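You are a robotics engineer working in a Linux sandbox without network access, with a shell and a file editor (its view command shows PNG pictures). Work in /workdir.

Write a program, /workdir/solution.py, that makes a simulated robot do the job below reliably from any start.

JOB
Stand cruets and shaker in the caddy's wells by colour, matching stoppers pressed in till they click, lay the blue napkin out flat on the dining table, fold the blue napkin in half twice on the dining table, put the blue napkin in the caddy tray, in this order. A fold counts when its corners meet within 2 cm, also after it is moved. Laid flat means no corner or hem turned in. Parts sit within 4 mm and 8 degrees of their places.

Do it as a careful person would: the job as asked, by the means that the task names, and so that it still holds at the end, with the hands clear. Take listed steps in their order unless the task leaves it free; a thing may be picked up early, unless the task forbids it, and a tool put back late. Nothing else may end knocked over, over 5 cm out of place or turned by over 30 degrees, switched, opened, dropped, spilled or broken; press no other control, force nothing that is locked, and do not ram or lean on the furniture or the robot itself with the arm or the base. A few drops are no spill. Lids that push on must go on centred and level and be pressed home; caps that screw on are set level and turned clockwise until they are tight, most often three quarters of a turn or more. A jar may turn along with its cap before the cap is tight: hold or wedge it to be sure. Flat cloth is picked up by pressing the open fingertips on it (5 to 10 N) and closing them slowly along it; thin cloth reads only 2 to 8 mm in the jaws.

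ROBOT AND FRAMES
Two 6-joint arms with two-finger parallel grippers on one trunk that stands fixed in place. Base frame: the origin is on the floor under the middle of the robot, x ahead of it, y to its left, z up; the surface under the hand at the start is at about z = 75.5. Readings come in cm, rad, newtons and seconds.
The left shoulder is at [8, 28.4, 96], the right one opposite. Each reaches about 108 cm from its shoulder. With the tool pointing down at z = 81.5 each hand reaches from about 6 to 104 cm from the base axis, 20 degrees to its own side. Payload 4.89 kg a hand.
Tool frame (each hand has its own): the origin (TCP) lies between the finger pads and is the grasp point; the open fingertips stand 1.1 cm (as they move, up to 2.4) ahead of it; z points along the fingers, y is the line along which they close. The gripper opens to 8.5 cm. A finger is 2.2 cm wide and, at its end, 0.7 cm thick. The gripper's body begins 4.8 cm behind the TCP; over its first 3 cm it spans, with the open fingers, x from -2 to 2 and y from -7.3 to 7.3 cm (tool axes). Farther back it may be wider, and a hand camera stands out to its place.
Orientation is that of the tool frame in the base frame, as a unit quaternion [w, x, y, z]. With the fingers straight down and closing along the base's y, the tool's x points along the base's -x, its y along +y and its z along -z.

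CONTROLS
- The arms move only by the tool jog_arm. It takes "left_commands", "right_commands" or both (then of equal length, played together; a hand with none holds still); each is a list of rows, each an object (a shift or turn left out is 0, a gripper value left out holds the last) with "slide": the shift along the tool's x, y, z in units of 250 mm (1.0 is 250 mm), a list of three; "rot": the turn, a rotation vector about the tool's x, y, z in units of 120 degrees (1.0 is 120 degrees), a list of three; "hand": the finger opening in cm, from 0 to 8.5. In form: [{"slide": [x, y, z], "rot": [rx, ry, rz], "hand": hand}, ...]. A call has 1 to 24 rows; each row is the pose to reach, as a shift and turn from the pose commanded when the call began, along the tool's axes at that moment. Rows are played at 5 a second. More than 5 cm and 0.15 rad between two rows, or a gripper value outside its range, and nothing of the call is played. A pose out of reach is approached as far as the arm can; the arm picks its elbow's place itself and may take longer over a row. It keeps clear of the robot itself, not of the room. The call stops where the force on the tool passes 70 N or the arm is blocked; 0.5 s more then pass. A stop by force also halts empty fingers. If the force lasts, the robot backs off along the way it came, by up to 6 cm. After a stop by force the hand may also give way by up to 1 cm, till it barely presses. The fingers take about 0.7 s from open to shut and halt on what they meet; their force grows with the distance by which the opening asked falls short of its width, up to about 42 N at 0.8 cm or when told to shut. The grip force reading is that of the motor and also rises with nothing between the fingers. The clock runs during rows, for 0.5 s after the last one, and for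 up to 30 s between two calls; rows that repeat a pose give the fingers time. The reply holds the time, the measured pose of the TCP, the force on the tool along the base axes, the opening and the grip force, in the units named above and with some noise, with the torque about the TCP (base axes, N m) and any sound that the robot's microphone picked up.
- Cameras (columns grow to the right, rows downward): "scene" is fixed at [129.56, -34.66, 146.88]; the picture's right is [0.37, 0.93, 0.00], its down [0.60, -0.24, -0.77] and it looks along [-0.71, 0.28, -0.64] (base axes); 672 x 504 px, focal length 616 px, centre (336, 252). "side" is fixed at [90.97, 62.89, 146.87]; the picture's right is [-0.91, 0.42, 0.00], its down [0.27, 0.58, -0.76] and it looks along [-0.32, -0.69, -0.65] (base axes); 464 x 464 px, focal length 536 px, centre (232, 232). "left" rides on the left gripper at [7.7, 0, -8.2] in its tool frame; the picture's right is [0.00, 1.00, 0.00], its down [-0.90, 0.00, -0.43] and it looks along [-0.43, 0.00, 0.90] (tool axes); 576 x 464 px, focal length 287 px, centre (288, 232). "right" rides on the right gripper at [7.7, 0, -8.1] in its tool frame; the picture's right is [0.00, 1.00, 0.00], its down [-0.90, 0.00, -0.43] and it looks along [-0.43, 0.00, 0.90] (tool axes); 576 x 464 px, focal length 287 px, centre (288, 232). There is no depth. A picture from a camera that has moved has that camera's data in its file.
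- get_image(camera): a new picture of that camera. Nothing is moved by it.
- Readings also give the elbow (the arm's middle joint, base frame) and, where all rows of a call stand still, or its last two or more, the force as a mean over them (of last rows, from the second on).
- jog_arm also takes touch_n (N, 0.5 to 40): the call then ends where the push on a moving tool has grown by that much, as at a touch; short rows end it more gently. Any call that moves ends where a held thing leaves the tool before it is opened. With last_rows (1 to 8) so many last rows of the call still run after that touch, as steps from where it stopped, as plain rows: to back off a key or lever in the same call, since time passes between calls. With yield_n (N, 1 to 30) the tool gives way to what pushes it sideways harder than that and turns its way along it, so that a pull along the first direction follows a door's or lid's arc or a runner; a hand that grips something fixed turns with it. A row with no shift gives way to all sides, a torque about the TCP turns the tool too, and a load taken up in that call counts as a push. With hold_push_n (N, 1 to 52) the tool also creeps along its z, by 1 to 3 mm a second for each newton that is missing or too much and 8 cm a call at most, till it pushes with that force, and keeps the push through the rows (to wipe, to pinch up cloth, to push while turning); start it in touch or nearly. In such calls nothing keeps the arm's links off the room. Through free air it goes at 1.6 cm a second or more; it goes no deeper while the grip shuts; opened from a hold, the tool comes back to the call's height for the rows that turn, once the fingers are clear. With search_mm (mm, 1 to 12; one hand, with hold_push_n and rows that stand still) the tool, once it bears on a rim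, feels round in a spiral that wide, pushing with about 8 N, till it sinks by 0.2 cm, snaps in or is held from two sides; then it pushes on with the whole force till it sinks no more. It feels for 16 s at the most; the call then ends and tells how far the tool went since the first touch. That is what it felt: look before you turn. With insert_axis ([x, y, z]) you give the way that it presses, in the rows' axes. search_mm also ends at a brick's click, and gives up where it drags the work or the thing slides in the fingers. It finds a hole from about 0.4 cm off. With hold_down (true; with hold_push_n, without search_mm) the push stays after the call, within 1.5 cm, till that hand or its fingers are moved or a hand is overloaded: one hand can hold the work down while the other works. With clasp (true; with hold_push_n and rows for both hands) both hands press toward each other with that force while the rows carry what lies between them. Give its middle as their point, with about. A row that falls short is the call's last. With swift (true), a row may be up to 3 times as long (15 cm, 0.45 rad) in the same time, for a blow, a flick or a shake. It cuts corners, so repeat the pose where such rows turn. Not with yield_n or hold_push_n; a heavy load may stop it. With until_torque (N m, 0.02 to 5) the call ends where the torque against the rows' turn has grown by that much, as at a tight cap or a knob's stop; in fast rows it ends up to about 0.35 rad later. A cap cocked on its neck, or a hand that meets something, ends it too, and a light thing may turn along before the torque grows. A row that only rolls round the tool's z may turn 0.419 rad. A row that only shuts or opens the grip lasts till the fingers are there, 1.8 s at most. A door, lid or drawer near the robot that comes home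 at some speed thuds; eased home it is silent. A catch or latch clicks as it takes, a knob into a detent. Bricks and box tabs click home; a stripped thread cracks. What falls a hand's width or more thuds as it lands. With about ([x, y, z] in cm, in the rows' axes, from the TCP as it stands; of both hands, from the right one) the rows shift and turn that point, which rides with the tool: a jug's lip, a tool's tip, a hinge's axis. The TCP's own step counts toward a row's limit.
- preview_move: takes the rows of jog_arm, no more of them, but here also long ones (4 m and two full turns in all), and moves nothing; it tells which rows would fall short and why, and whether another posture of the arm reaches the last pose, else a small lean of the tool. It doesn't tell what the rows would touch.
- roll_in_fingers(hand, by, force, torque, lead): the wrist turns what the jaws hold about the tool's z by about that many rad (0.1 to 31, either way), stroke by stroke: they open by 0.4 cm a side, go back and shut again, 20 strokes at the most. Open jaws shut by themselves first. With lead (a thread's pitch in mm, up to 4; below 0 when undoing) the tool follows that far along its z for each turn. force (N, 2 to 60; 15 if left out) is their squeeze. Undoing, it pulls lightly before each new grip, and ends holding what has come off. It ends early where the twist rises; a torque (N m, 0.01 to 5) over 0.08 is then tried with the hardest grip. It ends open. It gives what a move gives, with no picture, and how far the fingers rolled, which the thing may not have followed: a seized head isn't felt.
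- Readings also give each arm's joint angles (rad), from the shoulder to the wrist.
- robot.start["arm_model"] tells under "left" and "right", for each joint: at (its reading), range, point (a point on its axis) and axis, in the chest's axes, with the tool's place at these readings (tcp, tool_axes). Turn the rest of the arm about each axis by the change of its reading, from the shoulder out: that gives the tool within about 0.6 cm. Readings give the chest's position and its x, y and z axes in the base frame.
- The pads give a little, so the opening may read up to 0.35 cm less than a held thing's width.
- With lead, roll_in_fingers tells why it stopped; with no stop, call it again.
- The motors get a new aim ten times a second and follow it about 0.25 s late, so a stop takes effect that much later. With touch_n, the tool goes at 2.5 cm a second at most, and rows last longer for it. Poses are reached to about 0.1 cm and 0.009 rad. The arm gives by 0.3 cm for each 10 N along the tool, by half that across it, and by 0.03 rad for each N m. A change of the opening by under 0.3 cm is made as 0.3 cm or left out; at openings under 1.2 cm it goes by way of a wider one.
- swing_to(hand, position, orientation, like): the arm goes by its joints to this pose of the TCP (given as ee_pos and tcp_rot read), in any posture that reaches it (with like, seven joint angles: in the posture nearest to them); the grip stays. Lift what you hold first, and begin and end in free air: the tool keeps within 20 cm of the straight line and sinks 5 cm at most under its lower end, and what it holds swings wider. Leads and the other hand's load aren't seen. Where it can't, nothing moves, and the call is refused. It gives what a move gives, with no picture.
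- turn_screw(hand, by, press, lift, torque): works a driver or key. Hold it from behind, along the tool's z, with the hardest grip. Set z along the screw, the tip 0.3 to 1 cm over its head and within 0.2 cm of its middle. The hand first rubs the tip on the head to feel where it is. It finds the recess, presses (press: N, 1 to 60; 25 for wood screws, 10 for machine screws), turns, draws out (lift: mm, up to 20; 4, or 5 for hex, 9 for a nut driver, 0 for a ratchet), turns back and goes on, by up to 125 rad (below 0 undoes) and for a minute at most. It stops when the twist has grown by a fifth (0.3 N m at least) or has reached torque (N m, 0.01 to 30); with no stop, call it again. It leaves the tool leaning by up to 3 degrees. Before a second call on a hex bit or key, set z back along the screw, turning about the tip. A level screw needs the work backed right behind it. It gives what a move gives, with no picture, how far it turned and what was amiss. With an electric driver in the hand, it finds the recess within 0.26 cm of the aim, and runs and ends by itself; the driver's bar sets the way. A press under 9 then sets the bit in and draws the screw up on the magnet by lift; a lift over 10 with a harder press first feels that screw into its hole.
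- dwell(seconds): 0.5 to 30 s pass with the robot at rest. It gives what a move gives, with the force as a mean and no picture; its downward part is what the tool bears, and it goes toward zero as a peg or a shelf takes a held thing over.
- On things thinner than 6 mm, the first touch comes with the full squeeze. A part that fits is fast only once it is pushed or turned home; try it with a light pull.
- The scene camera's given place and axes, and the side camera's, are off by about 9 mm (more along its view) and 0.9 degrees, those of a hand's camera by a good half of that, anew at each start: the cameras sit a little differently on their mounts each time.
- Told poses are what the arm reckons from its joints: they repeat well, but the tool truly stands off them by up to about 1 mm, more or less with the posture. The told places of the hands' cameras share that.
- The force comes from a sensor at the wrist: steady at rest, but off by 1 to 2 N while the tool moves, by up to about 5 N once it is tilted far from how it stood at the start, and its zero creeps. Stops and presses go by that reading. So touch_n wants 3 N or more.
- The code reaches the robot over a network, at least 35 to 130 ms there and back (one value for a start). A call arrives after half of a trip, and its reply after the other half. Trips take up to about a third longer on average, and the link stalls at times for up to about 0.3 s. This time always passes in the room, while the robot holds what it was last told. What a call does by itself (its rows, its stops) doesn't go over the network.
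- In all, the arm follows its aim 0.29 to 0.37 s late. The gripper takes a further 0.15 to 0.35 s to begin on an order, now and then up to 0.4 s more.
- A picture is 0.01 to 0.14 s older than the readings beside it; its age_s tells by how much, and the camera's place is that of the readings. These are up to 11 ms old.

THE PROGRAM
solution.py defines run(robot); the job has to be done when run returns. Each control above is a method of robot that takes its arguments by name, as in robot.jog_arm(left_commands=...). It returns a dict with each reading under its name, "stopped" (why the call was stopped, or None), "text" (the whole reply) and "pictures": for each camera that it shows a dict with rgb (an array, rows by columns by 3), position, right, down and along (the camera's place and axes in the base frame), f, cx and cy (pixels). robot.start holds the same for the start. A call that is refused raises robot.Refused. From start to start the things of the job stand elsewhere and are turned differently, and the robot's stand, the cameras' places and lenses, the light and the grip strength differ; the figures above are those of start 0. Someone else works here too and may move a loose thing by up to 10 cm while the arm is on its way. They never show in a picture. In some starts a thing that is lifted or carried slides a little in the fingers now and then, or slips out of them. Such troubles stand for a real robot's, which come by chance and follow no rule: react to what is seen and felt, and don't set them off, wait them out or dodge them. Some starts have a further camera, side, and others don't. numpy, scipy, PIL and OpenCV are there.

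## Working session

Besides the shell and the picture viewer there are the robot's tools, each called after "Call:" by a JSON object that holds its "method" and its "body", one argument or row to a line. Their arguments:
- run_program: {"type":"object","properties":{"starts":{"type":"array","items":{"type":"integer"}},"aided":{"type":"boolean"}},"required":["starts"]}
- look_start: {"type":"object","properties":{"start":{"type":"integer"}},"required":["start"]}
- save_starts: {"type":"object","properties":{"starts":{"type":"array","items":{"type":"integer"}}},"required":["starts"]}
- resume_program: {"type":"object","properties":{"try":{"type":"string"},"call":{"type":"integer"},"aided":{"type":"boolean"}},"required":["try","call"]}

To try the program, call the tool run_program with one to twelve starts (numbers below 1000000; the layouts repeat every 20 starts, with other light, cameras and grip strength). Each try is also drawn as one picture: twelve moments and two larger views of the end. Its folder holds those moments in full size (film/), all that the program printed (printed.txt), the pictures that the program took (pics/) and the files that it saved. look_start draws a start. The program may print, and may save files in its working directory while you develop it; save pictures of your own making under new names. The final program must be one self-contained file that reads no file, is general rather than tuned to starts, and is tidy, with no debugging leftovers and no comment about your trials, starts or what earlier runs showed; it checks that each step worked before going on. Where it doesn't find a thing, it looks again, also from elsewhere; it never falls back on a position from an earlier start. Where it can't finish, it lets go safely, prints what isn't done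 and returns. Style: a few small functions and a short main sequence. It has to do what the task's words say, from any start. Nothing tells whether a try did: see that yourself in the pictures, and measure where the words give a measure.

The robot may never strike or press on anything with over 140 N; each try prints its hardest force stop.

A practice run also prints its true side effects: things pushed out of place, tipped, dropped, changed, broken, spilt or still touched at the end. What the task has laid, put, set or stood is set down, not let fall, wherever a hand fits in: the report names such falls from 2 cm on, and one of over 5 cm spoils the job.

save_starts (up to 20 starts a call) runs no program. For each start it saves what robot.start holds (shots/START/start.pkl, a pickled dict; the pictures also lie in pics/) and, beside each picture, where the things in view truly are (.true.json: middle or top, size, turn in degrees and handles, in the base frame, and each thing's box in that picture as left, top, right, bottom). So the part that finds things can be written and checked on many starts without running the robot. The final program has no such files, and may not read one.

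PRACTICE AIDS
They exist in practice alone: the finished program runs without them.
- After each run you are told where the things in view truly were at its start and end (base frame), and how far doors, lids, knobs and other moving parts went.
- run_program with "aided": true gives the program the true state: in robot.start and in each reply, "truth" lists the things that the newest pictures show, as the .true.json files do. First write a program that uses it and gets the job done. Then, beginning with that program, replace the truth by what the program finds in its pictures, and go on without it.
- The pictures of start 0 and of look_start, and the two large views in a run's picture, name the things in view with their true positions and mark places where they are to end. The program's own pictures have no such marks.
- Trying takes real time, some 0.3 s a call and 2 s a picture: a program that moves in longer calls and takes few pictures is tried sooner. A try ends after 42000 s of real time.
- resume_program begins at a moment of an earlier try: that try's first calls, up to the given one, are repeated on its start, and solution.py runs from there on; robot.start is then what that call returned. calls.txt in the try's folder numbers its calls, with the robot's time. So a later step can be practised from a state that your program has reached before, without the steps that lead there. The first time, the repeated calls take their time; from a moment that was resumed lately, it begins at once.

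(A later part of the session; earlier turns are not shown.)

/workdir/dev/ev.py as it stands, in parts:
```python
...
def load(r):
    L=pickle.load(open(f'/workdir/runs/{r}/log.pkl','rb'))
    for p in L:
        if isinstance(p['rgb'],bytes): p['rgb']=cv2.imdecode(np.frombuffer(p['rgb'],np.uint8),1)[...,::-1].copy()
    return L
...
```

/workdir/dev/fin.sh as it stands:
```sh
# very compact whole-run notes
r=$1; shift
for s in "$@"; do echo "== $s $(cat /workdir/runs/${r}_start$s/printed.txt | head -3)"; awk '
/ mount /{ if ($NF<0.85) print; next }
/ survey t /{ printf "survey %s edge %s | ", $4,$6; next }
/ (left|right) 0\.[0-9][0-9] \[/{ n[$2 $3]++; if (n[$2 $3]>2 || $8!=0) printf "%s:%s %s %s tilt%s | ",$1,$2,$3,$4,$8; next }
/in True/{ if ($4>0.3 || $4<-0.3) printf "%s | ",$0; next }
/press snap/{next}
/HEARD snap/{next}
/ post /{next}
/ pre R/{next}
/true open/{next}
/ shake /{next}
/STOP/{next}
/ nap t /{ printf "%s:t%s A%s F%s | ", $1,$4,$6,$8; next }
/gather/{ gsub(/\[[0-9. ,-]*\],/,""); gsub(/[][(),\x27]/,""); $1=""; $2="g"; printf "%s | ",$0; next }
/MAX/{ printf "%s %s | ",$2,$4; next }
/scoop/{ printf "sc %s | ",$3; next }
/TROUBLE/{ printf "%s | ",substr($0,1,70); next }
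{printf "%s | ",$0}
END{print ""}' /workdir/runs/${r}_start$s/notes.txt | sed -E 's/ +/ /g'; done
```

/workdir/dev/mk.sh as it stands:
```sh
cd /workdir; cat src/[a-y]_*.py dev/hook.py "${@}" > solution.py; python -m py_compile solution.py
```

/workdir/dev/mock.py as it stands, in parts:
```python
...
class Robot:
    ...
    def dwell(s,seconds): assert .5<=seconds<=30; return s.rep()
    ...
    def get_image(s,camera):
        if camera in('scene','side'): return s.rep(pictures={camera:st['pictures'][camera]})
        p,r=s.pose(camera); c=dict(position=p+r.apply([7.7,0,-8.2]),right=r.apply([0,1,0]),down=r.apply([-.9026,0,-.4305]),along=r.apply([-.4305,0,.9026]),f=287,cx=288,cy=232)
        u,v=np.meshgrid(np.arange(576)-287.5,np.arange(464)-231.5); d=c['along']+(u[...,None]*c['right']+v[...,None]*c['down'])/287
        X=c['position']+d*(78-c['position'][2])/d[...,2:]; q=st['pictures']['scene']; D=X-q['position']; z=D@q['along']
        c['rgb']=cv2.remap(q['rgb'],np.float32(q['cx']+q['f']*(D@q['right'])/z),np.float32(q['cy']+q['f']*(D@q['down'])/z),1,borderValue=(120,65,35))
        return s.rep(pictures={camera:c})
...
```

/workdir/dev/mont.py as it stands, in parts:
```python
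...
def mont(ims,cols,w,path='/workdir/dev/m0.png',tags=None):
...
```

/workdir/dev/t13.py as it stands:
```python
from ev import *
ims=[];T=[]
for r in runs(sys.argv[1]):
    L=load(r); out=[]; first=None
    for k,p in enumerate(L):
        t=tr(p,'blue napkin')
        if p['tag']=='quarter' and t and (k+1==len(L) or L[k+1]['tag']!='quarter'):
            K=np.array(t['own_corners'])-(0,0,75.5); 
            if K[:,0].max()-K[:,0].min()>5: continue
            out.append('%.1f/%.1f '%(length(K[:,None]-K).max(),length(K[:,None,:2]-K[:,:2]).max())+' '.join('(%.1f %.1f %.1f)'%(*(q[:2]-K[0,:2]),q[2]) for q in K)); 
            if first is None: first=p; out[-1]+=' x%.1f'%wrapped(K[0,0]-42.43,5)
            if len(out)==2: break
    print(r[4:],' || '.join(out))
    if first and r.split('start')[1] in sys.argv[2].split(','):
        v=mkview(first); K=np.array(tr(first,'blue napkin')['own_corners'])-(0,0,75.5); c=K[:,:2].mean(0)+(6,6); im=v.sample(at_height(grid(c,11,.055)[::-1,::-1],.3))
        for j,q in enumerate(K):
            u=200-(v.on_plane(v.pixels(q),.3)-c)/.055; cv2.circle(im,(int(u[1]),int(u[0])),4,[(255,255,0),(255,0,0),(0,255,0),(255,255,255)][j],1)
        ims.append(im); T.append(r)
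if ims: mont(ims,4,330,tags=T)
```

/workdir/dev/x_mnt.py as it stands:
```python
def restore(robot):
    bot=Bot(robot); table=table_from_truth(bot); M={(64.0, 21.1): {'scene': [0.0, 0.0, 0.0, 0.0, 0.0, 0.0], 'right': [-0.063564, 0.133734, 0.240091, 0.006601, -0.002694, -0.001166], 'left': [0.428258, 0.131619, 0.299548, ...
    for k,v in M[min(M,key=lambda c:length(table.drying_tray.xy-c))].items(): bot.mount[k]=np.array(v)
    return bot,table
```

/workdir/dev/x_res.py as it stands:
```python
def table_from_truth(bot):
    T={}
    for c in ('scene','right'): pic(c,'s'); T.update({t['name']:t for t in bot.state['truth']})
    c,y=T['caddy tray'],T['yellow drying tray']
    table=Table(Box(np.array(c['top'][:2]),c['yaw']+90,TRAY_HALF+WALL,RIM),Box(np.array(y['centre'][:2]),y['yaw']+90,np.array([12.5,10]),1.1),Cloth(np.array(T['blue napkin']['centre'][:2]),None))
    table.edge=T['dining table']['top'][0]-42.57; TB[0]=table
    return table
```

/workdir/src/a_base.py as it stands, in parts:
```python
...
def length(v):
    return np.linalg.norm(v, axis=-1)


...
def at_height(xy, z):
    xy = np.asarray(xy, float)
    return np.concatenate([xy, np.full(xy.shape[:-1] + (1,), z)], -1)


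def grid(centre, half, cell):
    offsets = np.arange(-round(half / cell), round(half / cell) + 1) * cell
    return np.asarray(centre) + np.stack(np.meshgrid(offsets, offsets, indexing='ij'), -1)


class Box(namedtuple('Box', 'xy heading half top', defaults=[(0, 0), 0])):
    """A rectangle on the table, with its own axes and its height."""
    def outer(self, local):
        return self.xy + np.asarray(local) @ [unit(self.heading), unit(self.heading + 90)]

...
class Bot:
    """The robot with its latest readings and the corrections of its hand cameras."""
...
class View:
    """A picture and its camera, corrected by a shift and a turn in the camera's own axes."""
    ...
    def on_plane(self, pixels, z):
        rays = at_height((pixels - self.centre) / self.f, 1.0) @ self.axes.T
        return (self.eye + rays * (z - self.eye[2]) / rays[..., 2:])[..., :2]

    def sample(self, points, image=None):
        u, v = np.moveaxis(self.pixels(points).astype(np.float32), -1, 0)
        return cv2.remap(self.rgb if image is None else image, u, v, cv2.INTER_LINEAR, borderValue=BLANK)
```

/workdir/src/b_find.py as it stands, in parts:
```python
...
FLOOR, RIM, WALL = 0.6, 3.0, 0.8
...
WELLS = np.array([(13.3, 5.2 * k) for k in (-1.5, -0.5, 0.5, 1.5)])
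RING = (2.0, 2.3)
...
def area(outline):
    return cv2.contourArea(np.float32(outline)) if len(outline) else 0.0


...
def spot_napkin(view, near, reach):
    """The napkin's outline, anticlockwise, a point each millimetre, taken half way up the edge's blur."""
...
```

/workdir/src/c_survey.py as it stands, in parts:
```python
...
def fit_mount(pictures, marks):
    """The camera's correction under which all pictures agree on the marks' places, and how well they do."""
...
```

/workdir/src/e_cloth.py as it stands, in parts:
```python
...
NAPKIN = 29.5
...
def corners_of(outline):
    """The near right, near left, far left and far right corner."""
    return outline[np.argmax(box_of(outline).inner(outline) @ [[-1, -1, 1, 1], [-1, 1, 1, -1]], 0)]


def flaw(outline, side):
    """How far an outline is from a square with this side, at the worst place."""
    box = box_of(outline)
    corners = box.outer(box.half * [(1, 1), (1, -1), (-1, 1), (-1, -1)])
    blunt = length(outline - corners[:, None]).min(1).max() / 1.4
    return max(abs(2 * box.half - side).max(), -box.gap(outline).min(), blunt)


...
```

View /workdir/runs/060_start101/film.png

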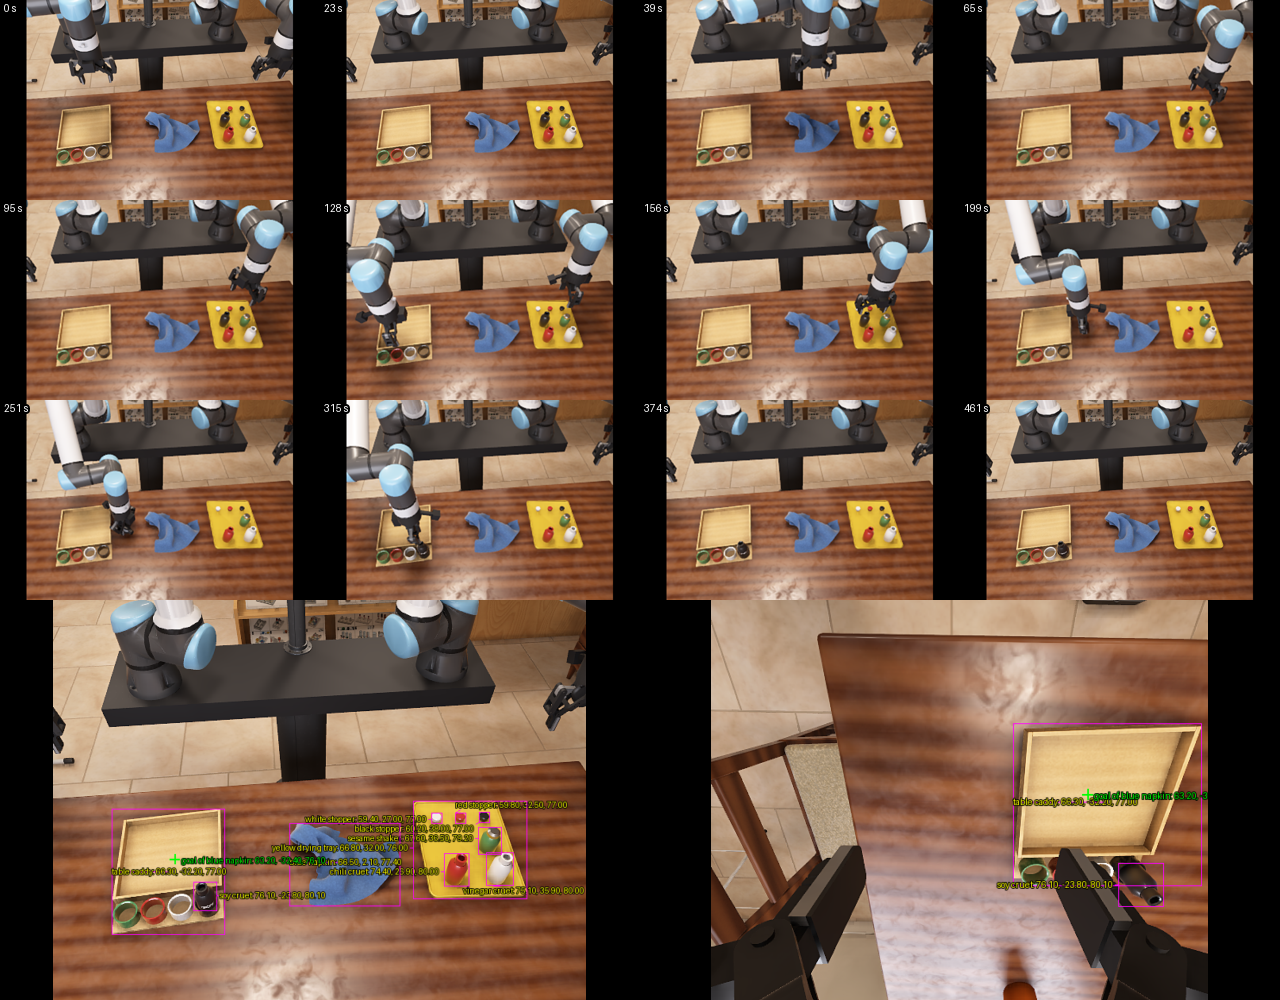

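```bash
cd /workdir/dev && cat mont.py; cat > s5.py <<'E'
from mont import *
import sys,glob
from PIL import Image
import numpy as np
# s5.py RUN_start n,n,.. width cols : pictures the program took
ims=[];T=[]
for n in sys.argv[2].split(','):
    for f in glob.glob(f'/workdir/runs/{sys.argv[1]}/pics/{int(n):03d}_*.png'): ims.append(np.array(Image.open(f).convert('RGB'))); T.append(f.split('/')[-1][:-4])
mont(ims,int(sys.argv[4]),int(sys.argv[3]),tags=T)
E
python s5.py 060_start101 92,101,103,114,125,136,146,148 390 4
```

```text
import sys,cv2,numpy as np
def mont(ims,cols,w,path='/workdir/dev/m0.png',tags=None):
    out=[]
    for i,im in enumerate(ims):
        if im.ndim==2: im=np.dstack([im]*3)
        h=int(round(w*ims[0].shape[0]/ims[0].shape[1]))
        im=cv2.resize(np.ascontiguousarray(im).astype(np.uint8),(w,h),interpolation=cv2.INTER_AREA if im.shape[1]>w else cv2.INTER_CUBIC)
        if tags: cv2.putText(im,str(tags[i]),(3,13),0,0.45,(0,0,0),3); cv2.putText(im,str(tags[i]),(3,13),0,0.45,(255,255,0),1)
        out.append(im)
    while len(out)%cols: out.append(out[0]*0)
    cv2.imwrite(path,np.vstack([np.hstack(out[i:i+cols]) for i in range(0,len(out),cols)])[...,::-1])
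```

View /workdir/dev/m0.png

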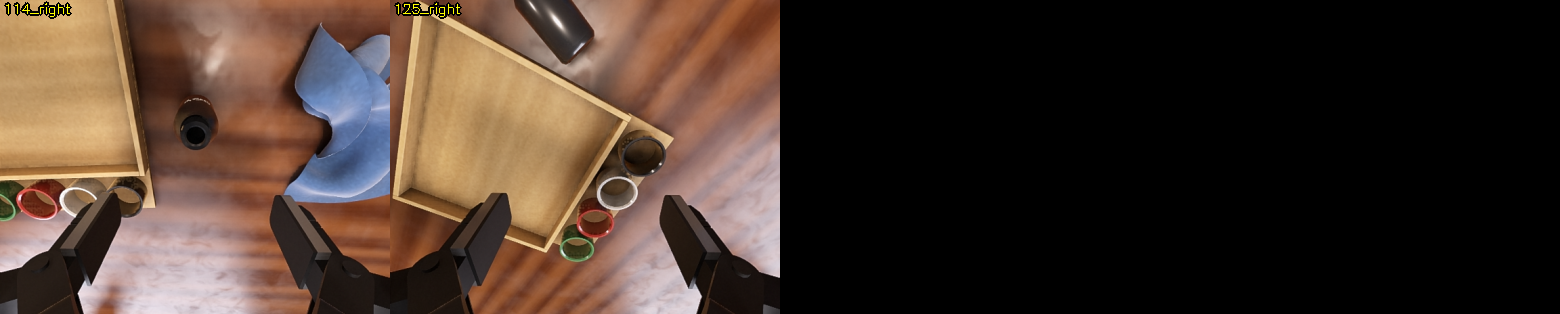

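```bash
cd /workdir/dev && ls ../runs/060_start101/pics/*.png | xargs -n1 basename | tr '\n' ' '; python s5.py 060_start101 90,92,101,103,112,114,123,125,134,136,146,148,79,81 260 6; head -5 ../runs/060_start101/calls.txt
```

```text
000_left.png 000_right.png 000_scene.png 000_side.png 003_scene.png 006_right.png 009_right.png 011_scene.png 013_left.png 016_left.png 018_scene.png 020_right.png 023_right.png 034_left.png 036_left.png 039_left.png 041_left.png 044_left.png 046_left.png 049_left.png 051_left.png 054_left.png 056_left.png 059_left.png 061_left.png 064_left.png 066_left.png 069_left.png 071_left.png 072_right.png 075_left.png 076_right.png 078_left.png 079_right.png 081_left.png 082_right.png 087_right.png 089_right.png 090_right.png 094_left.png 097_left.png 112_right.png 114_right.png 125_right.png 127_right.png 138_right.png 140_right.png 150_right.png 153_right.png 163_right.png 165_right.png 177_right.png 179_right.png 181_right.png 183_right.png 186_right.png 188_right.png 190_right.png 192_right.png 194_right.png 197_right.png 199_right.png 201_right.png 205_left.png 210_right.png 212_right.png 214_right.png 216_right.png 221_left.png 223_left.png 227_right.png 232_left.png 234_left.png 236_left.png 238_left.png 240_left.png 242_left.png 244_left.png 247_left.png 249_left.png 251_left.png 1 1.7 s jog_arm
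2 4.0 s jog_arm
3 4.1 s get_image
4 12.0 s jog_arm
5 12.1 s get_image
```

```bash
cd /workdir/dev && python s5.py 060_start101 97,112,114,127,140,153,163,165 390 4; sed -n 66,86p ../runs/060_start101/calls.txt | tr '\n' ';'
```

```text
66 127.6 s get_image;67 127.8 s get_image;68 133.2 s jog_arm;69 138.4 s jog_arm;70 138.5 s get_image;71 144.2 s jog_arm;72 144.3 s get_image;73 147.4 s get_image;74 149.6 s jog_arm;75 152.5 s jog_arm;76 152.6 s get_image;77 156.4 s jog_arm;78 156.5 s get_image;79 158.9 s jog_arm;80 163.1 s jog_arm;81 165.5 s jog_arm;82 171.0 s jog_arm;83 172.3 s jog_arm;84 175.6 s jog_arm;85 176.9 s jog_arm;86 178.2 s jog_arm;
```

View /workdir/dev/m0.png

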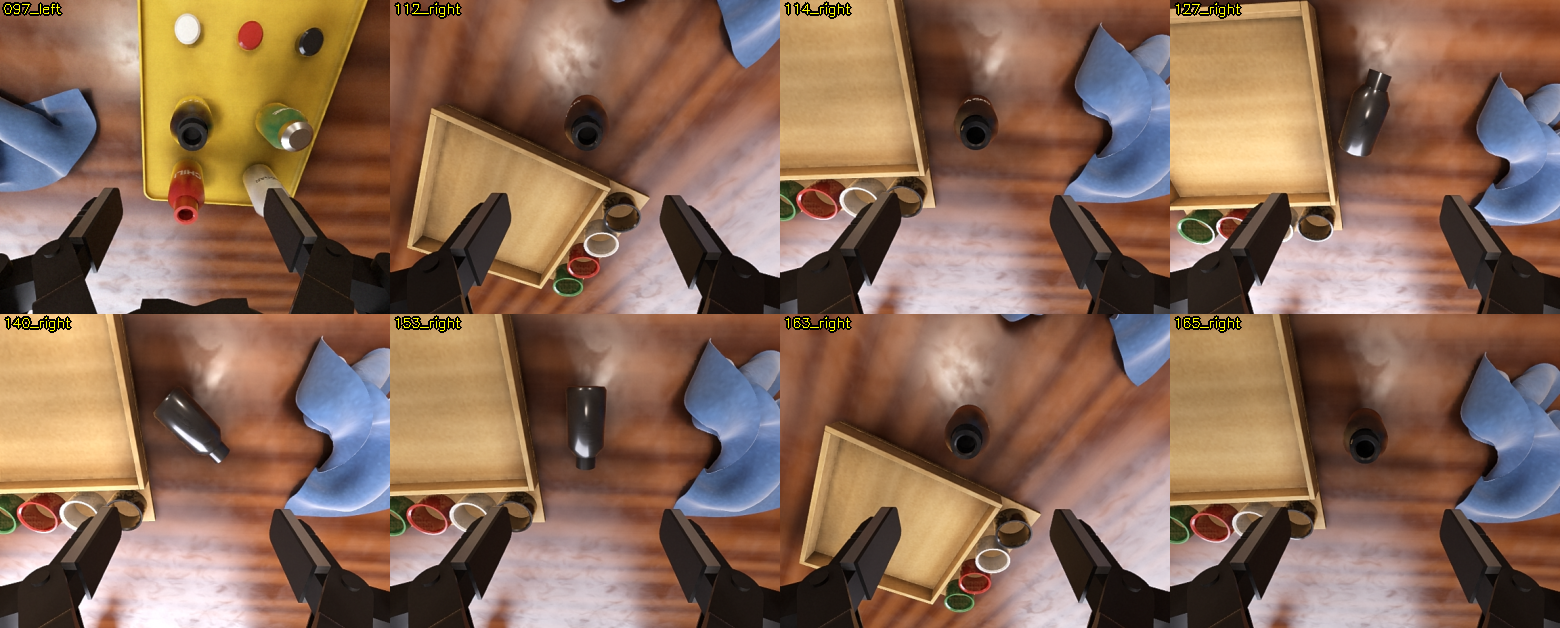

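```bash
cd /workdir/dev && cat > x_w.py <<'E'
def run(robot):
    print(robot.start.get('stopped')); print(robot.start.get('text')[:900])
    r=robot.dwell(seconds=1); print(r['right_grip_width'],r['right_grip_force']); r=robot.get_image(camera='right'); r=robot.get_image(camera='scene')
    print([t for t in r['truth'] if t['name']=='soy cruet'])
E
sh mk.sh dev/x_w.py; for s in 106 110; do ls ../runs/060_start$s/pics/*.png | xargs -n1 basename | sed 's/.png//; s/_right/r/; s/_left/l/; s/_scene/S/' | tr '\n' ' ' | cut -c330-; echo; done
```

```text
232r 233r 239r 241r 248r 249r 261l 263l 276r 278r 284r 285r 298l 300l 313r 315r 320r 321r 330r 332r 350r 352r 367r 370r 384r 387r 401r 403r 413r 415r 430r 432r 447r 449r 458r 460r 475r 477r 492r 494r 503r 505r 520r 522r 537r 539r 548r 550r 565r 567r 581r 584r 601r 603r 618r 620r 634r 636r 646r 648r 662r 664r 679r 681r 690r 692r 707r 709r 723r 725r 737r 748r 750r 756r 758r 765r 768r 

232r 234r 235r 242r 245r 251r 252r 263l 265l 278r 280r 286r 287r 298l 301l 314r 316r 321r 322r 331r 333r 354r 356r 375r 377r 395r 397r 415r 417r 436l 455r 458r 475r 477r 504r 522l 539r 557l 575r 593r 610l 628r 647r 649r 669r 671r 684r 701l 717r 719r 736r 738r 753r 755r 764r 766r 775r 777r 789r 800r 802r 808r 810r 817r 819r 
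```

Call:
{"method": "resume_program", "body": {
  "try": "060_start101",
  "call": 140,
  "aided": true
}}

```text
start 101: the program ran to its end; ended at 311 s after 3 calls; force stops 0; side effects: tc soy is still touched; picture: runs/061_start101/film.png
truly, at the start (base frame, cm): table caddy middle [66.2, -32.2, 77.0], turned -87.0 degrees; soy cruet middle [66.9, 27.5, 80.0], turned -94.0 degrees; vinegar cruet middle [75.1, 35.9, 80.0], turned -94.0 degrees; chili cruet middle [74.4, 26.9, 80.0], turned -94.0 degrees; sesame shaker middle [67.6, 36.5, 79.2], turned -94.0 degrees; black stopper middle [60.2, 38.0, 77.0], turned -94.0 degrees; white stopper middle [59.4, 27.0, 77.0], turned -94.0 degrees; red stopper middle [59.8, 32.5, 77.0], turned -94.0 degrees; blue napkin middle [66.5, 2.1, 77.4], its own corners [[57.6, -4.1, 75.7], [60.0, 4.9, 75.6], [64.3, 16.3, 77.3], [77.2, -3.7, 75.6]], 33% lying open; dining table top [85.0, 0.0, 75.5], turned 90.0 degrees; caddy tray top [63.1, -32.3, 76.1], turned -87.0 degrees; yellow drying tray middle [66.8, 32.0, 76.0], turned -94.0 degrees
truly, at the end (base frame, cm): table caddy middle [66.3, -32.2, 77.0], turned -87.0 degrees; soy cruet middle [76.1, -23.8, 81.9], turned 107.0 degrees; vinegar cruet middle [75.1, 35.9, 80.0], turned -94.0 degrees; chili cruet middle [74.4, 26.9, 80.0], turned -94.0 degrees; sesame shaker middle [67.6, 36.5, 79.2], turned -94.0 degrees; black stopper middle [60.2, 38.0, 77.0], turned -94.0 degrees; white stopper middle [59.4, 27.0, 77.0], turned -94.0 degrees; red stopper middle [59.8, 32.5, 77.0], turned -94.0 degrees; blue napkin middle [66.5, 2.1, 77.4], its own corners [[57.6, -4.1, 75.7], [60.0, 4.9, 75.6], [64.3, 16.3, 77.3], [77.2, -3.7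, 75.6]], 33% lying open; dining table top [85.0, 0.0, 75.5], turned 90.0 degrees; caddy tray top [63.2, -32.4, 76.1], turned -87.0 degrees; yellow drying tray middle [66.8, 32.0, 76.0], turned -94.0 degrees
stopped in row 13 (right hand): the held thing left the tool; the commanded pose is now the measured one
t: 309.0
left_ee_pos: [55.12, 51.98, 100.07]
left_tcp_rot: [0.002, -0.001, 1.0, 0.002]
left_ft_force: [0.1, 0.3, 0.8]
left_torque: [-0.05, -0.01, 0.0]
left_grip_width: 8.51
left_grip_force: 0.0
left_joint angles: [-0.471, 0.04, 0.0, 1.902, 1.948, 1.573, -0.469]
left_elbow: [7.81, 42.11, 138.49]
right_ee_pos: [76.0, -23.92, 86.89]
right_tcp_rot: [-0.001, 0.69, 0.724, -0.001]
right_ft_force: [-0.4, -0.5, -1.1]
right_torque: [-0.05, 0.18, 0.0]
right_grip_width: 2.11
right_grip_force: 38.6
right_joint angles: [0.066, 0.67, 0.0, 1.384, 2.051, 1.571, 1.59]
right_elbow: [32.3, -39.5, 129.29]
right joints allow a turn about the tool's z of: [1.396, -4.538]
chest position: [0.01, -0.02, 96.0]
chest axes: [[1.0, 0.0, -0.0001], [0.0, 1.0, 0.0001], [0.0001, -0.0001, 1.0]]
stopped in row 13 (right hand): the held thing left the tool; the commanded pose is now the measured one
2.11 38.4
[{'name': 'soy cruet', 'centre': [76.1, -23.8, 81.9], 'size': [3.8, 3.8, 8.0], 'yaw': 107.0, 'tilt': 1, 'foot_top_z': [77.9, 85.9]}]
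```

```bash
cd /workdir/dev && cat ../runs/060_start106/pics/352_right.json | head -c 500; echo; cat > s6.py <<'E'
from ev import *
import json
from PIL import Image
# s6.py RUN_start first width cols [last]: napkin in the program's own pictures, rectified
def pics(r,first,last=9999):
    for f in sorted(glob.glob(f'/workdir/runs/{r}/pics/*.png')):
        n=int(f.split('/')[-1].split('_')[0])
        if first<=n<=last and os.path.exists(f[:-3]+'json'):
            p=json.load(open(f[:-3]+'json')); p['rgb']=np.array(Image.open(f).convert('RGB')); p['n']=n; yield p
if __name__=='__main__':
    P=list(pics(sys.argv[1],int(sys.argv[2]),int(sys.argv[5]) if len(sys.argv)>5 else 9999)); ims=[];T=[]
    for k,p in enumerate(P):
        if k+1<len(P) and P[k+1]['n']-p['n']<=3: continue
        v=View(p,np.zeros(6)); c=v.on_plane(np.array([288,150.]),0); s=spot_napkin(v,c,13)
        if s is None: continue
        ims.append(v.sample(at_height(grid(s.xy,21,.14)[::-1,::-1],.3))); T.append('%d A%.2f F%.1f'%(p['n'],area(s.outline)/NAPKIN**2,flaw(s.outline,NAPKIN)))
    mont(ims,int(sys.argv[4]),int(sys.argv[3]),tags=T)
E
python s6.py 060_start106 330 190 8
```

```text
{"position": [57.63, -7.0, 115.5], "right": [-0.0011, 1.0, 0.0041], "down": [0.9051, -0.0008, 0.4253], "along": [0.4253, 0.0041, -0.9051], "f": 287.4, "cx": 288.0, "cy": 232.0, "age_s": 0.048}
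```

View /workdir/dev/m0.png

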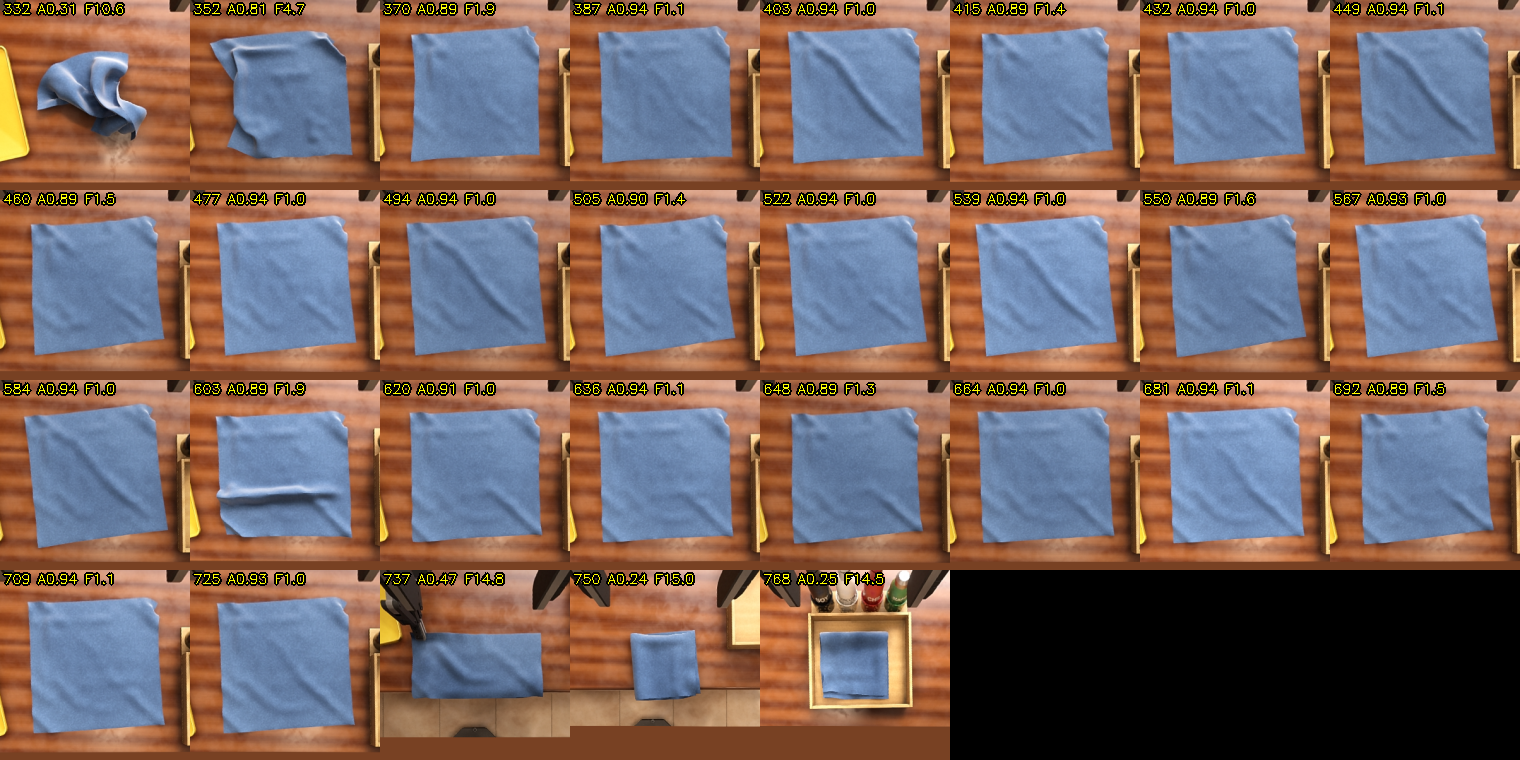

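```bash
cd /workdir/dev && cat > t17.py <<'E'
from s6 import *
ims=[];T=[]
for p in pics('060_start106',350,730):
    if p['n'] not in (352,370,387,403,449,584,620,725): continue
    v=View(p,np.zeros(6)); c=v.on_plane(np.array([288,150.]),0); s=spot_napkin(v,c,13); k=corners_of(s.outline)[3]
    ims.append(v.sample(at_height(grid(k+(-1,1),5,.05)[::-1,::-1],.3))); T.append(p['n'])
mont(ims,8,195,tags=T,path='/workdir/dev/m1.png')
E
python t17.py; python s6.py 060_start110 330 190 8; python -c "
import cv2,numpy as np
a,b=cv2.imread('m1.png'),cv2.imread('m0.png'); cv2.imwrite('m0.png',np.vstack([cv2.resize(a,(b.shape[1],190)),b]))"
```

```text
(no output)
```

View /workdir/dev/m0.png

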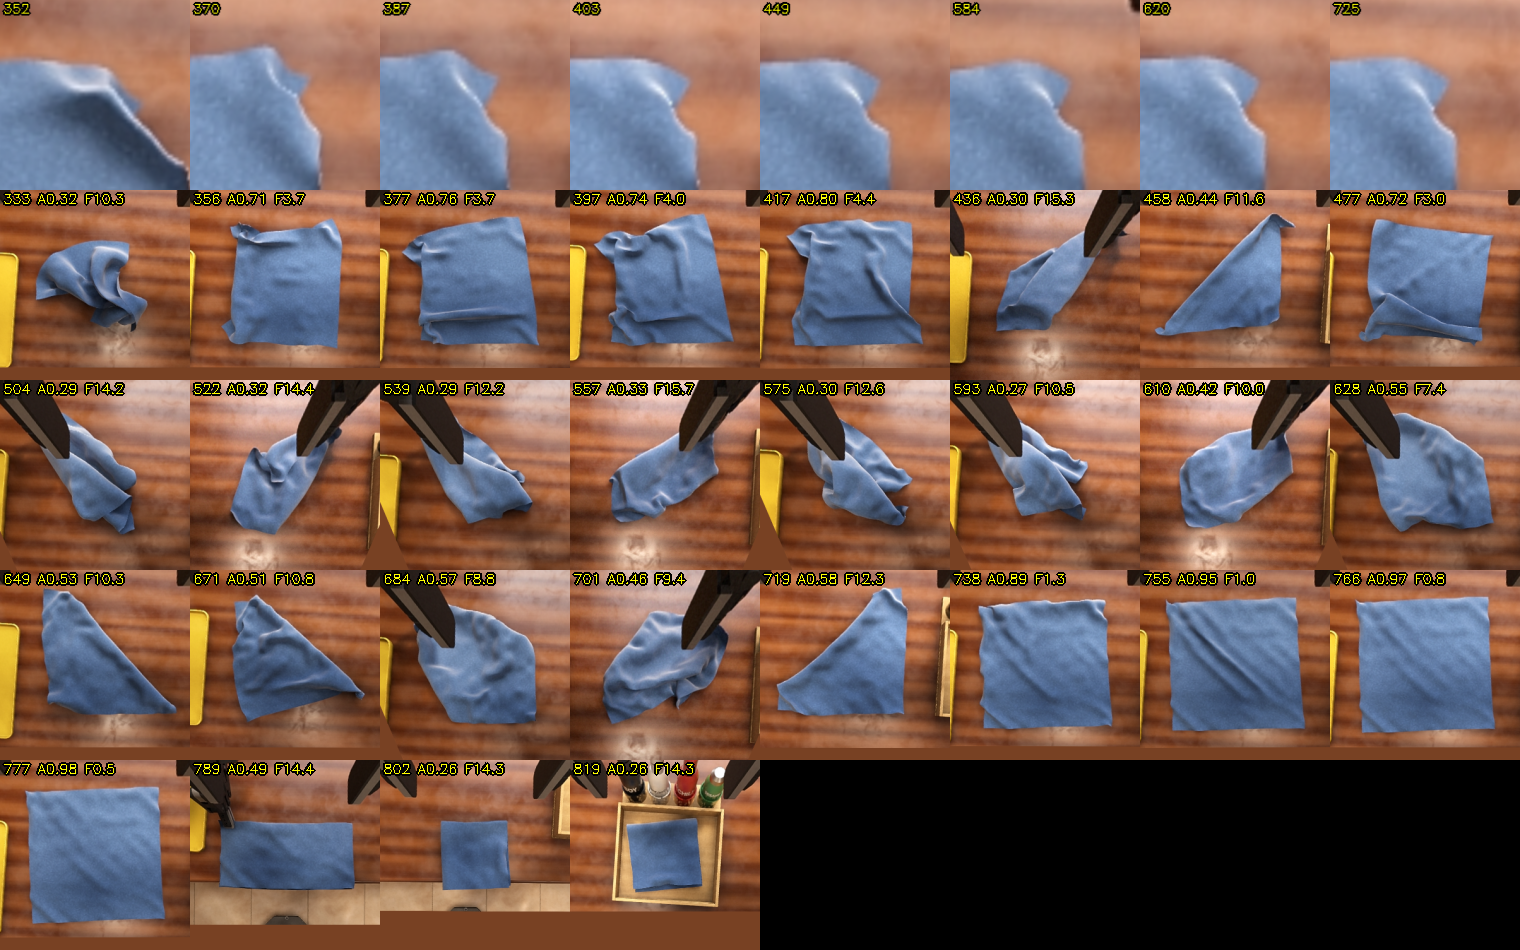

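```bash
cd /workdir/dev && python t13.py 049 x | cut -c1-200; python t13.py 043 x | cut -c1-200; cat t14.py
```

```text
start20 1.7/0.5 (0.0 0.0 -0.1) (0.1 0.3 0.0) (0.3 0.4 1.4) (0.2 0.2 -0.3) x-0.7
start22 2.1/1.0 (0.0 0.0 -0.2) (-0.2 0.6 -0.1) (0.6 0.8 1.7) (0.0 0.5 -0.2) x-0.6
start23 2.1/0.9 (0.0 0.0 0.0) (0.1 0.3 0.1) (0.7 0.1 1.8) (0.0 0.6 -0.1) x-0.5 || 1.9/1.0 (0.0 0.0 0.7) (0.3 -0.3 0.9) (0.2 -1.0 2.3) (0.4 0.0 0.7)
start24 1.4/0.6 (0.0 0.0 0.0) (0.2 0.5 0.1) (0.3 0.5 1.2) (0.1 0.1 -0.1) x-0.5 || 1.4/1.0 (0.0 0.0 0.7) (0.3 -0.7 0.8) (0.6 -0.7 1.7) (-0.2 -0.1 0.7)
start29 1.1/1.1 (0.0 0.0 -0.1) (-0.2 1.1 0.0) (-0.2 0.8 0.4) (0.0 0.6 -0.2) x-0.6 || 1.3/1.3 (0.0 0.0 0.8) (1.2 -0.4 0.9) (1.2 0.0 1.3) (0.3 -0.1 0.7)
start30 0.9/0.6 (0.0 0.0 -0.1) (0.3 0.5 0.5) (0.0 0.3 0.7) (0.0 0.3 -0.2) x-0.7 || 1.0/0.7 (0.0 0.0 0.8) (0.5 -0.4 0.9) (0.6 -0.3 1.6) (0.1 -0.1 0.7)
start33 1.1/0.6 (0.0 0.0 -0.1) (0.5 0.3 0.3) (0.5 0.1 0.6) (0.0 0.5 -0.3) x-0.7
start34 1.3/0.6 (0.0 0.0 0.0) (0.5 0.3 0.4) (0.0 0.5 1.2) (0.2 0.4 -0.1) x-0.6 || 1.6/1.0 (0.0 0.0 0.9) (0.3 -0.7 1.1) (0.8 -0.6 2.1) (0.1 -0.1 0.7)
start35 0.9/0.8 (0.0 0.0 0.0) (0.7 0.4 0.2) (0.4 0.3 0.8) (0.1 0.2 0.0) x-0.6
start36 
start37 
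start39 1.3/0.5 (0.0 0.0 -0.1) (0.1 0.5 0.4) (0.2 0.4 1.1) (0.1 0.3 -0.1) x-0.7 || 1.3/0.9 (0.0 0.0 0.8) (0.5 -0.4 0.9) (0.7 -0.5 1.7) (0.0 -0.2 0.7)
start2 0.6/0.5 (0.0 0.0 0.1) (0.0 0.5 0.3) (-0.3 0.4 0.5) (0.1 0.5 0.0) x-0.3 || 0.9/0.5 (0.0 0.0 0.7) (0.4 -0.3 0.9) (0.5 0.0 1.4) (0.2 -0.1 0.7)
start5 1.3/1.3 (0.0 0.0 0.1) (-0.5 1.2 0.2) (-0.1 0.7 0.9) (0.0 0.2 0.0) x-0.4 || 1.5/1.3 (0.0 0.0 0.8) (1.3 -0.1 0.9) (1.2 -0.3 1.7) (0.2 0.0 0.7)
start7 1.4/0.6 (0.0 0.0 -0.1) (-0.1 0.4 0.1) (0.4 0.1 1.1) (0.1 0.3 -0.3) x-0.7 || 1.4/0.8 (0.0 0.0 0.8) (0.5 -0.2 0.9) (0.5 -0.6 1.9) (0.1 -0.1 0.7)
start9 
start10 1.0/0.9 (0.0 0.0 -0.2) (-0.2 0.9 0.0) (0.2 0.5 0.6) (0.0 0.4 -0.4) x-0.7 || 0.9/0.9 (0.0 0.0 0.8) (0.9 0.0 0.8) (0.8 -0.3 0.9) (0.1 -0.1 0.7)
start11 1.5/0.5 (0.0 0.0 0.0) (-0.1 0.4 0.1) (0.2 0.0 1.3) (0.0 0.5 -0.1) x-0.5 || 1.5/0.5 (0.0 0.0 0.7) (0.5 -0.1 0.9) (0.3 -0.4 2.1) (0.2 0.0 0.7)
start13 
start15 
start16 
start17 1.0/0.6 (0.0 0.0 0.4) (-0.1 0.1 0.5) (0.0 -0.1 0.5) (0.0 0.5 -0.3) x-0.5 || 0.9/0.5 (0.0 0.0 1.1) (0.2 -0.2 1.2) (0.4 -0.3 1.5) (0.4 0.1 0.7)
start18 1.2/0.6 (0.0 0.0 -0.3) (0.2 0.6 0.4) (0.4 0.4 0.8) (0.0 0.5 -0.3) x-0.6 || 1.1/0.9 (0.0 0.0 0.7) (0.6 -0.5 0.9) (0.7 -0.6 1.3) (0.3 -0.1 0.7)
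start19 1.3/0.7 (0.0 0.0 0.0) (0.5 0.5 0.2) (0.2 0.4 1.0) (0.1 0.0 -0.2) x-0.7 || 1.5/1.0 (0.0 0.0 0.7) (0.5 -0.6 0.8) (0.6 -0.8 1.8) (-0.2 -0.2 0.7)
from ev import *
for r in runs(sys.argv[1]):
    L=load(r); out=[]
    for k,p in enumerate(L):
        t=tr(p,'blue napkin')
        if t and p['tag'] in('flat','strip','quarter') and (k+1==len(L) or L[k+1]['n']-p['n']>2) and (t['lies_open']>.8 or p['tag']!='flat'):
            out.append(p['tag'][0]+'/'.join('%d'%round(10*(q[2]-75.6)) for q in t['own_corners']))
    print(r[4:],' '.join(out[:int(sys.argv[2])]))
```

```bash
cd /workdir/dev && cat x_gather.py | cut -c1-220; for r in 041 042; do grep -n "VAR" ../runs/${r}_start*/solution.py | grep -v note | awk -F: '{$1="";print}' | sort | uniq | cut -c1-220 | head -8; done; for s in $(ls -d ../runs/042_* | sed 's/.*start//'); do sh fin.sh 042 $s | tail -1 | cut -c1-330; done
```

```text
MODE=['']
def take_corners(bot, corners, outward):
    yaws, missed = {}, list(corners); ahead=1 if abs(outward['left'])<90 else -1
    for k in range(3):
        bites = {}
        for hand in missed:
            _, tip, inward = corners[hand]; m=MODE[0][hand=='right']
            if k: m='XD'[(k+(m=='D'))%2]
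            a,b,phi,drift={'D':(3.2,0,0,0),'X':(3.3,0,90,0),'H':(2.0,1.7,45*SIDE[hand]*ahead,1),'P':(2.0,1.7,-45*SIDE[hand]*ahead,0)}[m]
            turn = np.clip(wrapped(outward[hand] + 180 - inward), -90, 90)
            yaws[hand] = wrapped(inward + 90+phi + turn / 2, 180) + turn / 2
            bites[hand] = Bite(tip + a * unit(inward)+b*unit(inward+phi), yaws[hand] - turn, 4, drift * unit(inward+phi))
            WAY[hand]=unit(outward[hand]+(phi if m in 'HP' else 0))
        gather(bot, bites)
        missed = [hand for hand in corners if hand not in hands_on_cloth(bot, 0.175)]
        if not missed:
            return yaws
    raise Trouble('a corner was not picked up')
WAY={}
_sb=spread_back
def spread_back(bot,ways): _sb(bot,WAY)
def run(robot):
    bot=Bot(robot)
    k=int(bot.robot.start['left_ee_pos'][0]*100+bot.robot.start['right_ee_pos'][1]*100)%2
    try:
        table=quick(bot)
        for n,v in enumerate((('XD','HH','PP'),('HH','PP','HH'))[k]):
            MODE[0]=v; note('VAR',v)
            o=see_napkin(bot,table); sc,*hem=best_hem(o)
            if sc<0.03: break
            shake_out(bot,napkin_site(table),*hem)
            o=see_napkin(bot,table)
            if area(o)>.85*NAPKIN**2: stretch(bot,corners_of(o))
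        see_napkin(bot,table)
    except Trouble: pass
    finally: dump()
 1120 VAR = [3.8, 1]
 943     for depth, closing, drift in ((VAR[0], 90, VAR[1]), (3.8, 0, 0), (4.4, 90, 0.5)) 
 1120 VAR = [3.8, 1]
 943     for depth, closing, drift in ((VAR[0], 90, VAR[1]), (3.8, 0, 0), (4.4, 90, 0.5)) 
 17 VAR XD | 22:t32 A0.33 F10.33 | g r 0.2 l 0.2 | 30 taut 21.89 | 42:t86 A0.89 F4.03 | 52 VAR HH | 58:t128 A0.98 F1.33 | g l 0.2 r 0.2 | 66 taut 20.78 | 78:t175 A0.83 F4.53 | 78 VAR PP | 82:t181 A0.83 F4.58 | g l 0.2 r 0.2 | 90 taut 25.95 | 102:t230 A0.84 F4.07 | 106:t237 A0.84 F4.06 | 
 17 VAR HH | 22:t32 A0.32 F10.35 | g r 0.48 l 0.21 | 30 taut 18.05 | 42:t80 A0.73 F4.34 | 42 VAR PP | 46:t86 A0.73 F4.28 | g l 0.37 r 0.21 | 54 taut 26.06 | 66:t139 A0.83 F3.57 | 66 VAR HH | 70:t145 A0.83 F3.58 | g r 0.32 l 0.21 | 78 taut 19.48 | 90:t192 A0.87 F2.3 | 106:t234 A0.87 F2.99 | 
 17 VAR XD | 22:t31 A0.33 F10.27 | g r 0.25 l 0.25 | 30 taut 22.56 | 42:t88 A0.97 F1.42 | 47 VAR HH | 53:t115 A1.0 F0.65 | g l 0.28 r 0.37 | 61 taut 20.89 | 73:t164 A0.92 F2.0 | 83 VAR PP | 89:t207 A0.97 F1.28 | g r 0.19 l 0.25 | 97 taut 26.86 | 109:t265 A0.88 F2.33 | 125:t308 A0.98 F0.73 | 
 17 VAR HH | 22:t31 A0.33 F10.31 | g r 0.24 l 0.24 | 30 taut 18.37 | 42:t80 A0.81 F3.66 | 42 VAR PP | 46:t86 A0.81 F3.67 | g l 0.45 r 0.35 | 54 taut 23.76 | 66:t141 A0.77 F3.79 | 66 VAR HH | 70:t147 A0.77 F3.84 | g l 0.4 r 0.16 | g r 0.4 | 81 taut 20.72 | 93:t208 A0.65 F4.06 | 97:t214 A0.65 F4.02 | 
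 17 VAR XD | 22:t34 A0.33 F10.32 | g r 0.44 l 0.2 | 30 taut 22.37 | 42:t91 A0.86 F6.27 | 52 VAR HH | 58:t136 A0.99 F0.6 | g l 0.36 r 0.32 | 66 taut 20.76 | 78:t185 A0.91 F1.37 | 88 VAR PP | 94:t227 A0.96 F1.23 | g r 0.48 l 0.53 | 102 taut 26.56 | 114:t287 A0.87 F3.22 | 130:t331 A0.89 F1.56 | 
 17 VAR XD | 22:t33 A0.33 F10.27 | g r 0.33 l 0.2 | 30 taut 22.42 | 42:t91 A0.92 F3.5 | 47 VAR HH | 53:t118 A0.92 F2.01 | g l 0.2 r 0.44 | 61 taut 20.88 | 73:t166 A0.89 F2.1 | 83 VAR PP | 89:t207 A0.98 F0.67 | g l 0.2 r 0.23 | 97 taut 26.2 | 109:t263 A0.91 F3.07 | 125:t305 A0.88 F2.58 | 
 17 VAR HH | 22:t33 A0.33 F10.29 | g r 0.23 l 0.23 | 30 taut 18.51 | 42:t82 A0.82 F3.39 | 42 VAR PP | 46:t88 A0.82 F3.37 | g l 0.39 r 0.31 | 54 taut 22.91 | 66:t144 A0.74 F3.25 | 66 VAR HH | 70:t150 A0.74 F3.23 | g r 0.39 l 0.23 | 78 taut 19.34 | 90:t198 A0.82 F3.06 | 94:t204 A0.82 F3.03 | 
 17 VAR HH | 22:t32 A0.33 F10.25 | g r 0.29 l 0.25 | 30 taut 19.42 | 42:t81 A0.82 F3.44 | 42 VAR PP | 46:t87 A0.82 F3.39 | g l 0.25 r 0.25 | 54 taut 26.96 | 66:t142 A0.86 F3.25 | 76 VAR HH | 82:t184 A0.86 F2.8 | g r 0.29 l 0.29 | 88 TROUBLE the napkin slipped | 
 17 VAR XD | 22:t33 A0.32 F10.39 | g r 0.19 l 0.25 | 30 taut 22.34 | 42:t91 A0.94 F2.88 | 47 VAR HH | 53:t118 A0.99 F0.41 | g l 0.25 r 0.28 | 61 taut 20.83 | 73:t167 A0.84 F3.61 | 73 VAR PP | 77:t173 A0.84 F3.64 | g r 0.25 l 0.25 | 85 taut 26.9 | 97:t231 A0.89 F4.42 | 113:t275 A0.92 F2.56 | 
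 17 VAR XD | 22:t32 A0.33 F10.35 | g r 0.2 l 0.2 | 30 taut 21.95 | 42:t84 A0.94 F1.42 | 47 VAR HH | 53:t111 A0.98 F1.32 | g l 0.48 r 0.27 | 61 taut 20.77 | 73:t158 A0.93 F1.95 | 83 VAR PP | 89:t200 A0.92 F2.41 | g l 0.2 r 0.27 | 97 taut 26.69 | 109:t256 A0.86 F2.99 | 125:t299 A0.8 F3.16 | 
```

```bash
cd /workdir/dev && cat > mounts3.py <<'E'
# mounts3.py RUN_start:x:y:yaw:dx:dy ... : right camera mount refitted from a clean run's pictures
from s6 import *
M={}
for it in sys.argv[1:]:
    r,x,y,yaw,dx,dy=it.split(':'); names=sorted(f.split('/')[-1][:-4] for f in glob.glob(f'/workdir/runs/{r}/pics/*.png'))
    ns=[int(b[:3]) for a,b in zip(names,names[1:]) if a.endswith('left') and b.endswith('right') and int(b[:3])-int(a[:3])==1][:4]
    P=[next(pics(r,n,n)) for n in ns]
    m,a=fit_mount(P,[(w,RIM,RING) for w in Box(np.array([float(x),float(y)]),float(yaw)+90).outer(WELLS)]); print(r,ns,m.round(3),a)
    M[(float(dx),float(dy))]={'right':m.round(6).tolist()}
open('x_mnt.py','w').write(f'''def restore(robot):
    bot=Bot(robot); table=table_from_truth(bot); M={M}
    for k,v in M[min(M,key=lambda c:length(table.drying_tray.xy-c))].items(): bot.mount[k]=np.array(v)
    return bot,table
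''')
E
python mounts3.py 060_start106:62.3:-36.9:-88:64.6:25.8 060_start110:62.5:-37:-93:62.5:26.3
for s in 106 110; do grep get_image ../runs/060_start$s/calls.txt | awk '$1>280 && $1<420{printf "%s@%d ",$1,$2}'; echo; done
```

```text
060_start106 [75, 78, 81, 85] [-0.315  0.095 -0.832  0.002 -0.008 -0.002] 1.0
060_start110 [78, 81, 84, 88] [-0.268  0.638  0.34  -0.001 -0.    -0.009] 1.0
287@642 289@645 306@698 308@701 322@741 324@744 338@781 340@784 354@822 356@825 365@853 367@856 381@893 383@896 397@934 399@937 408@964 410@967 
288@640 290@643 310@707 312@709 329@755 331@758 348@804 350@807 367@857 369@860 387@925 405@984 407@987 
```

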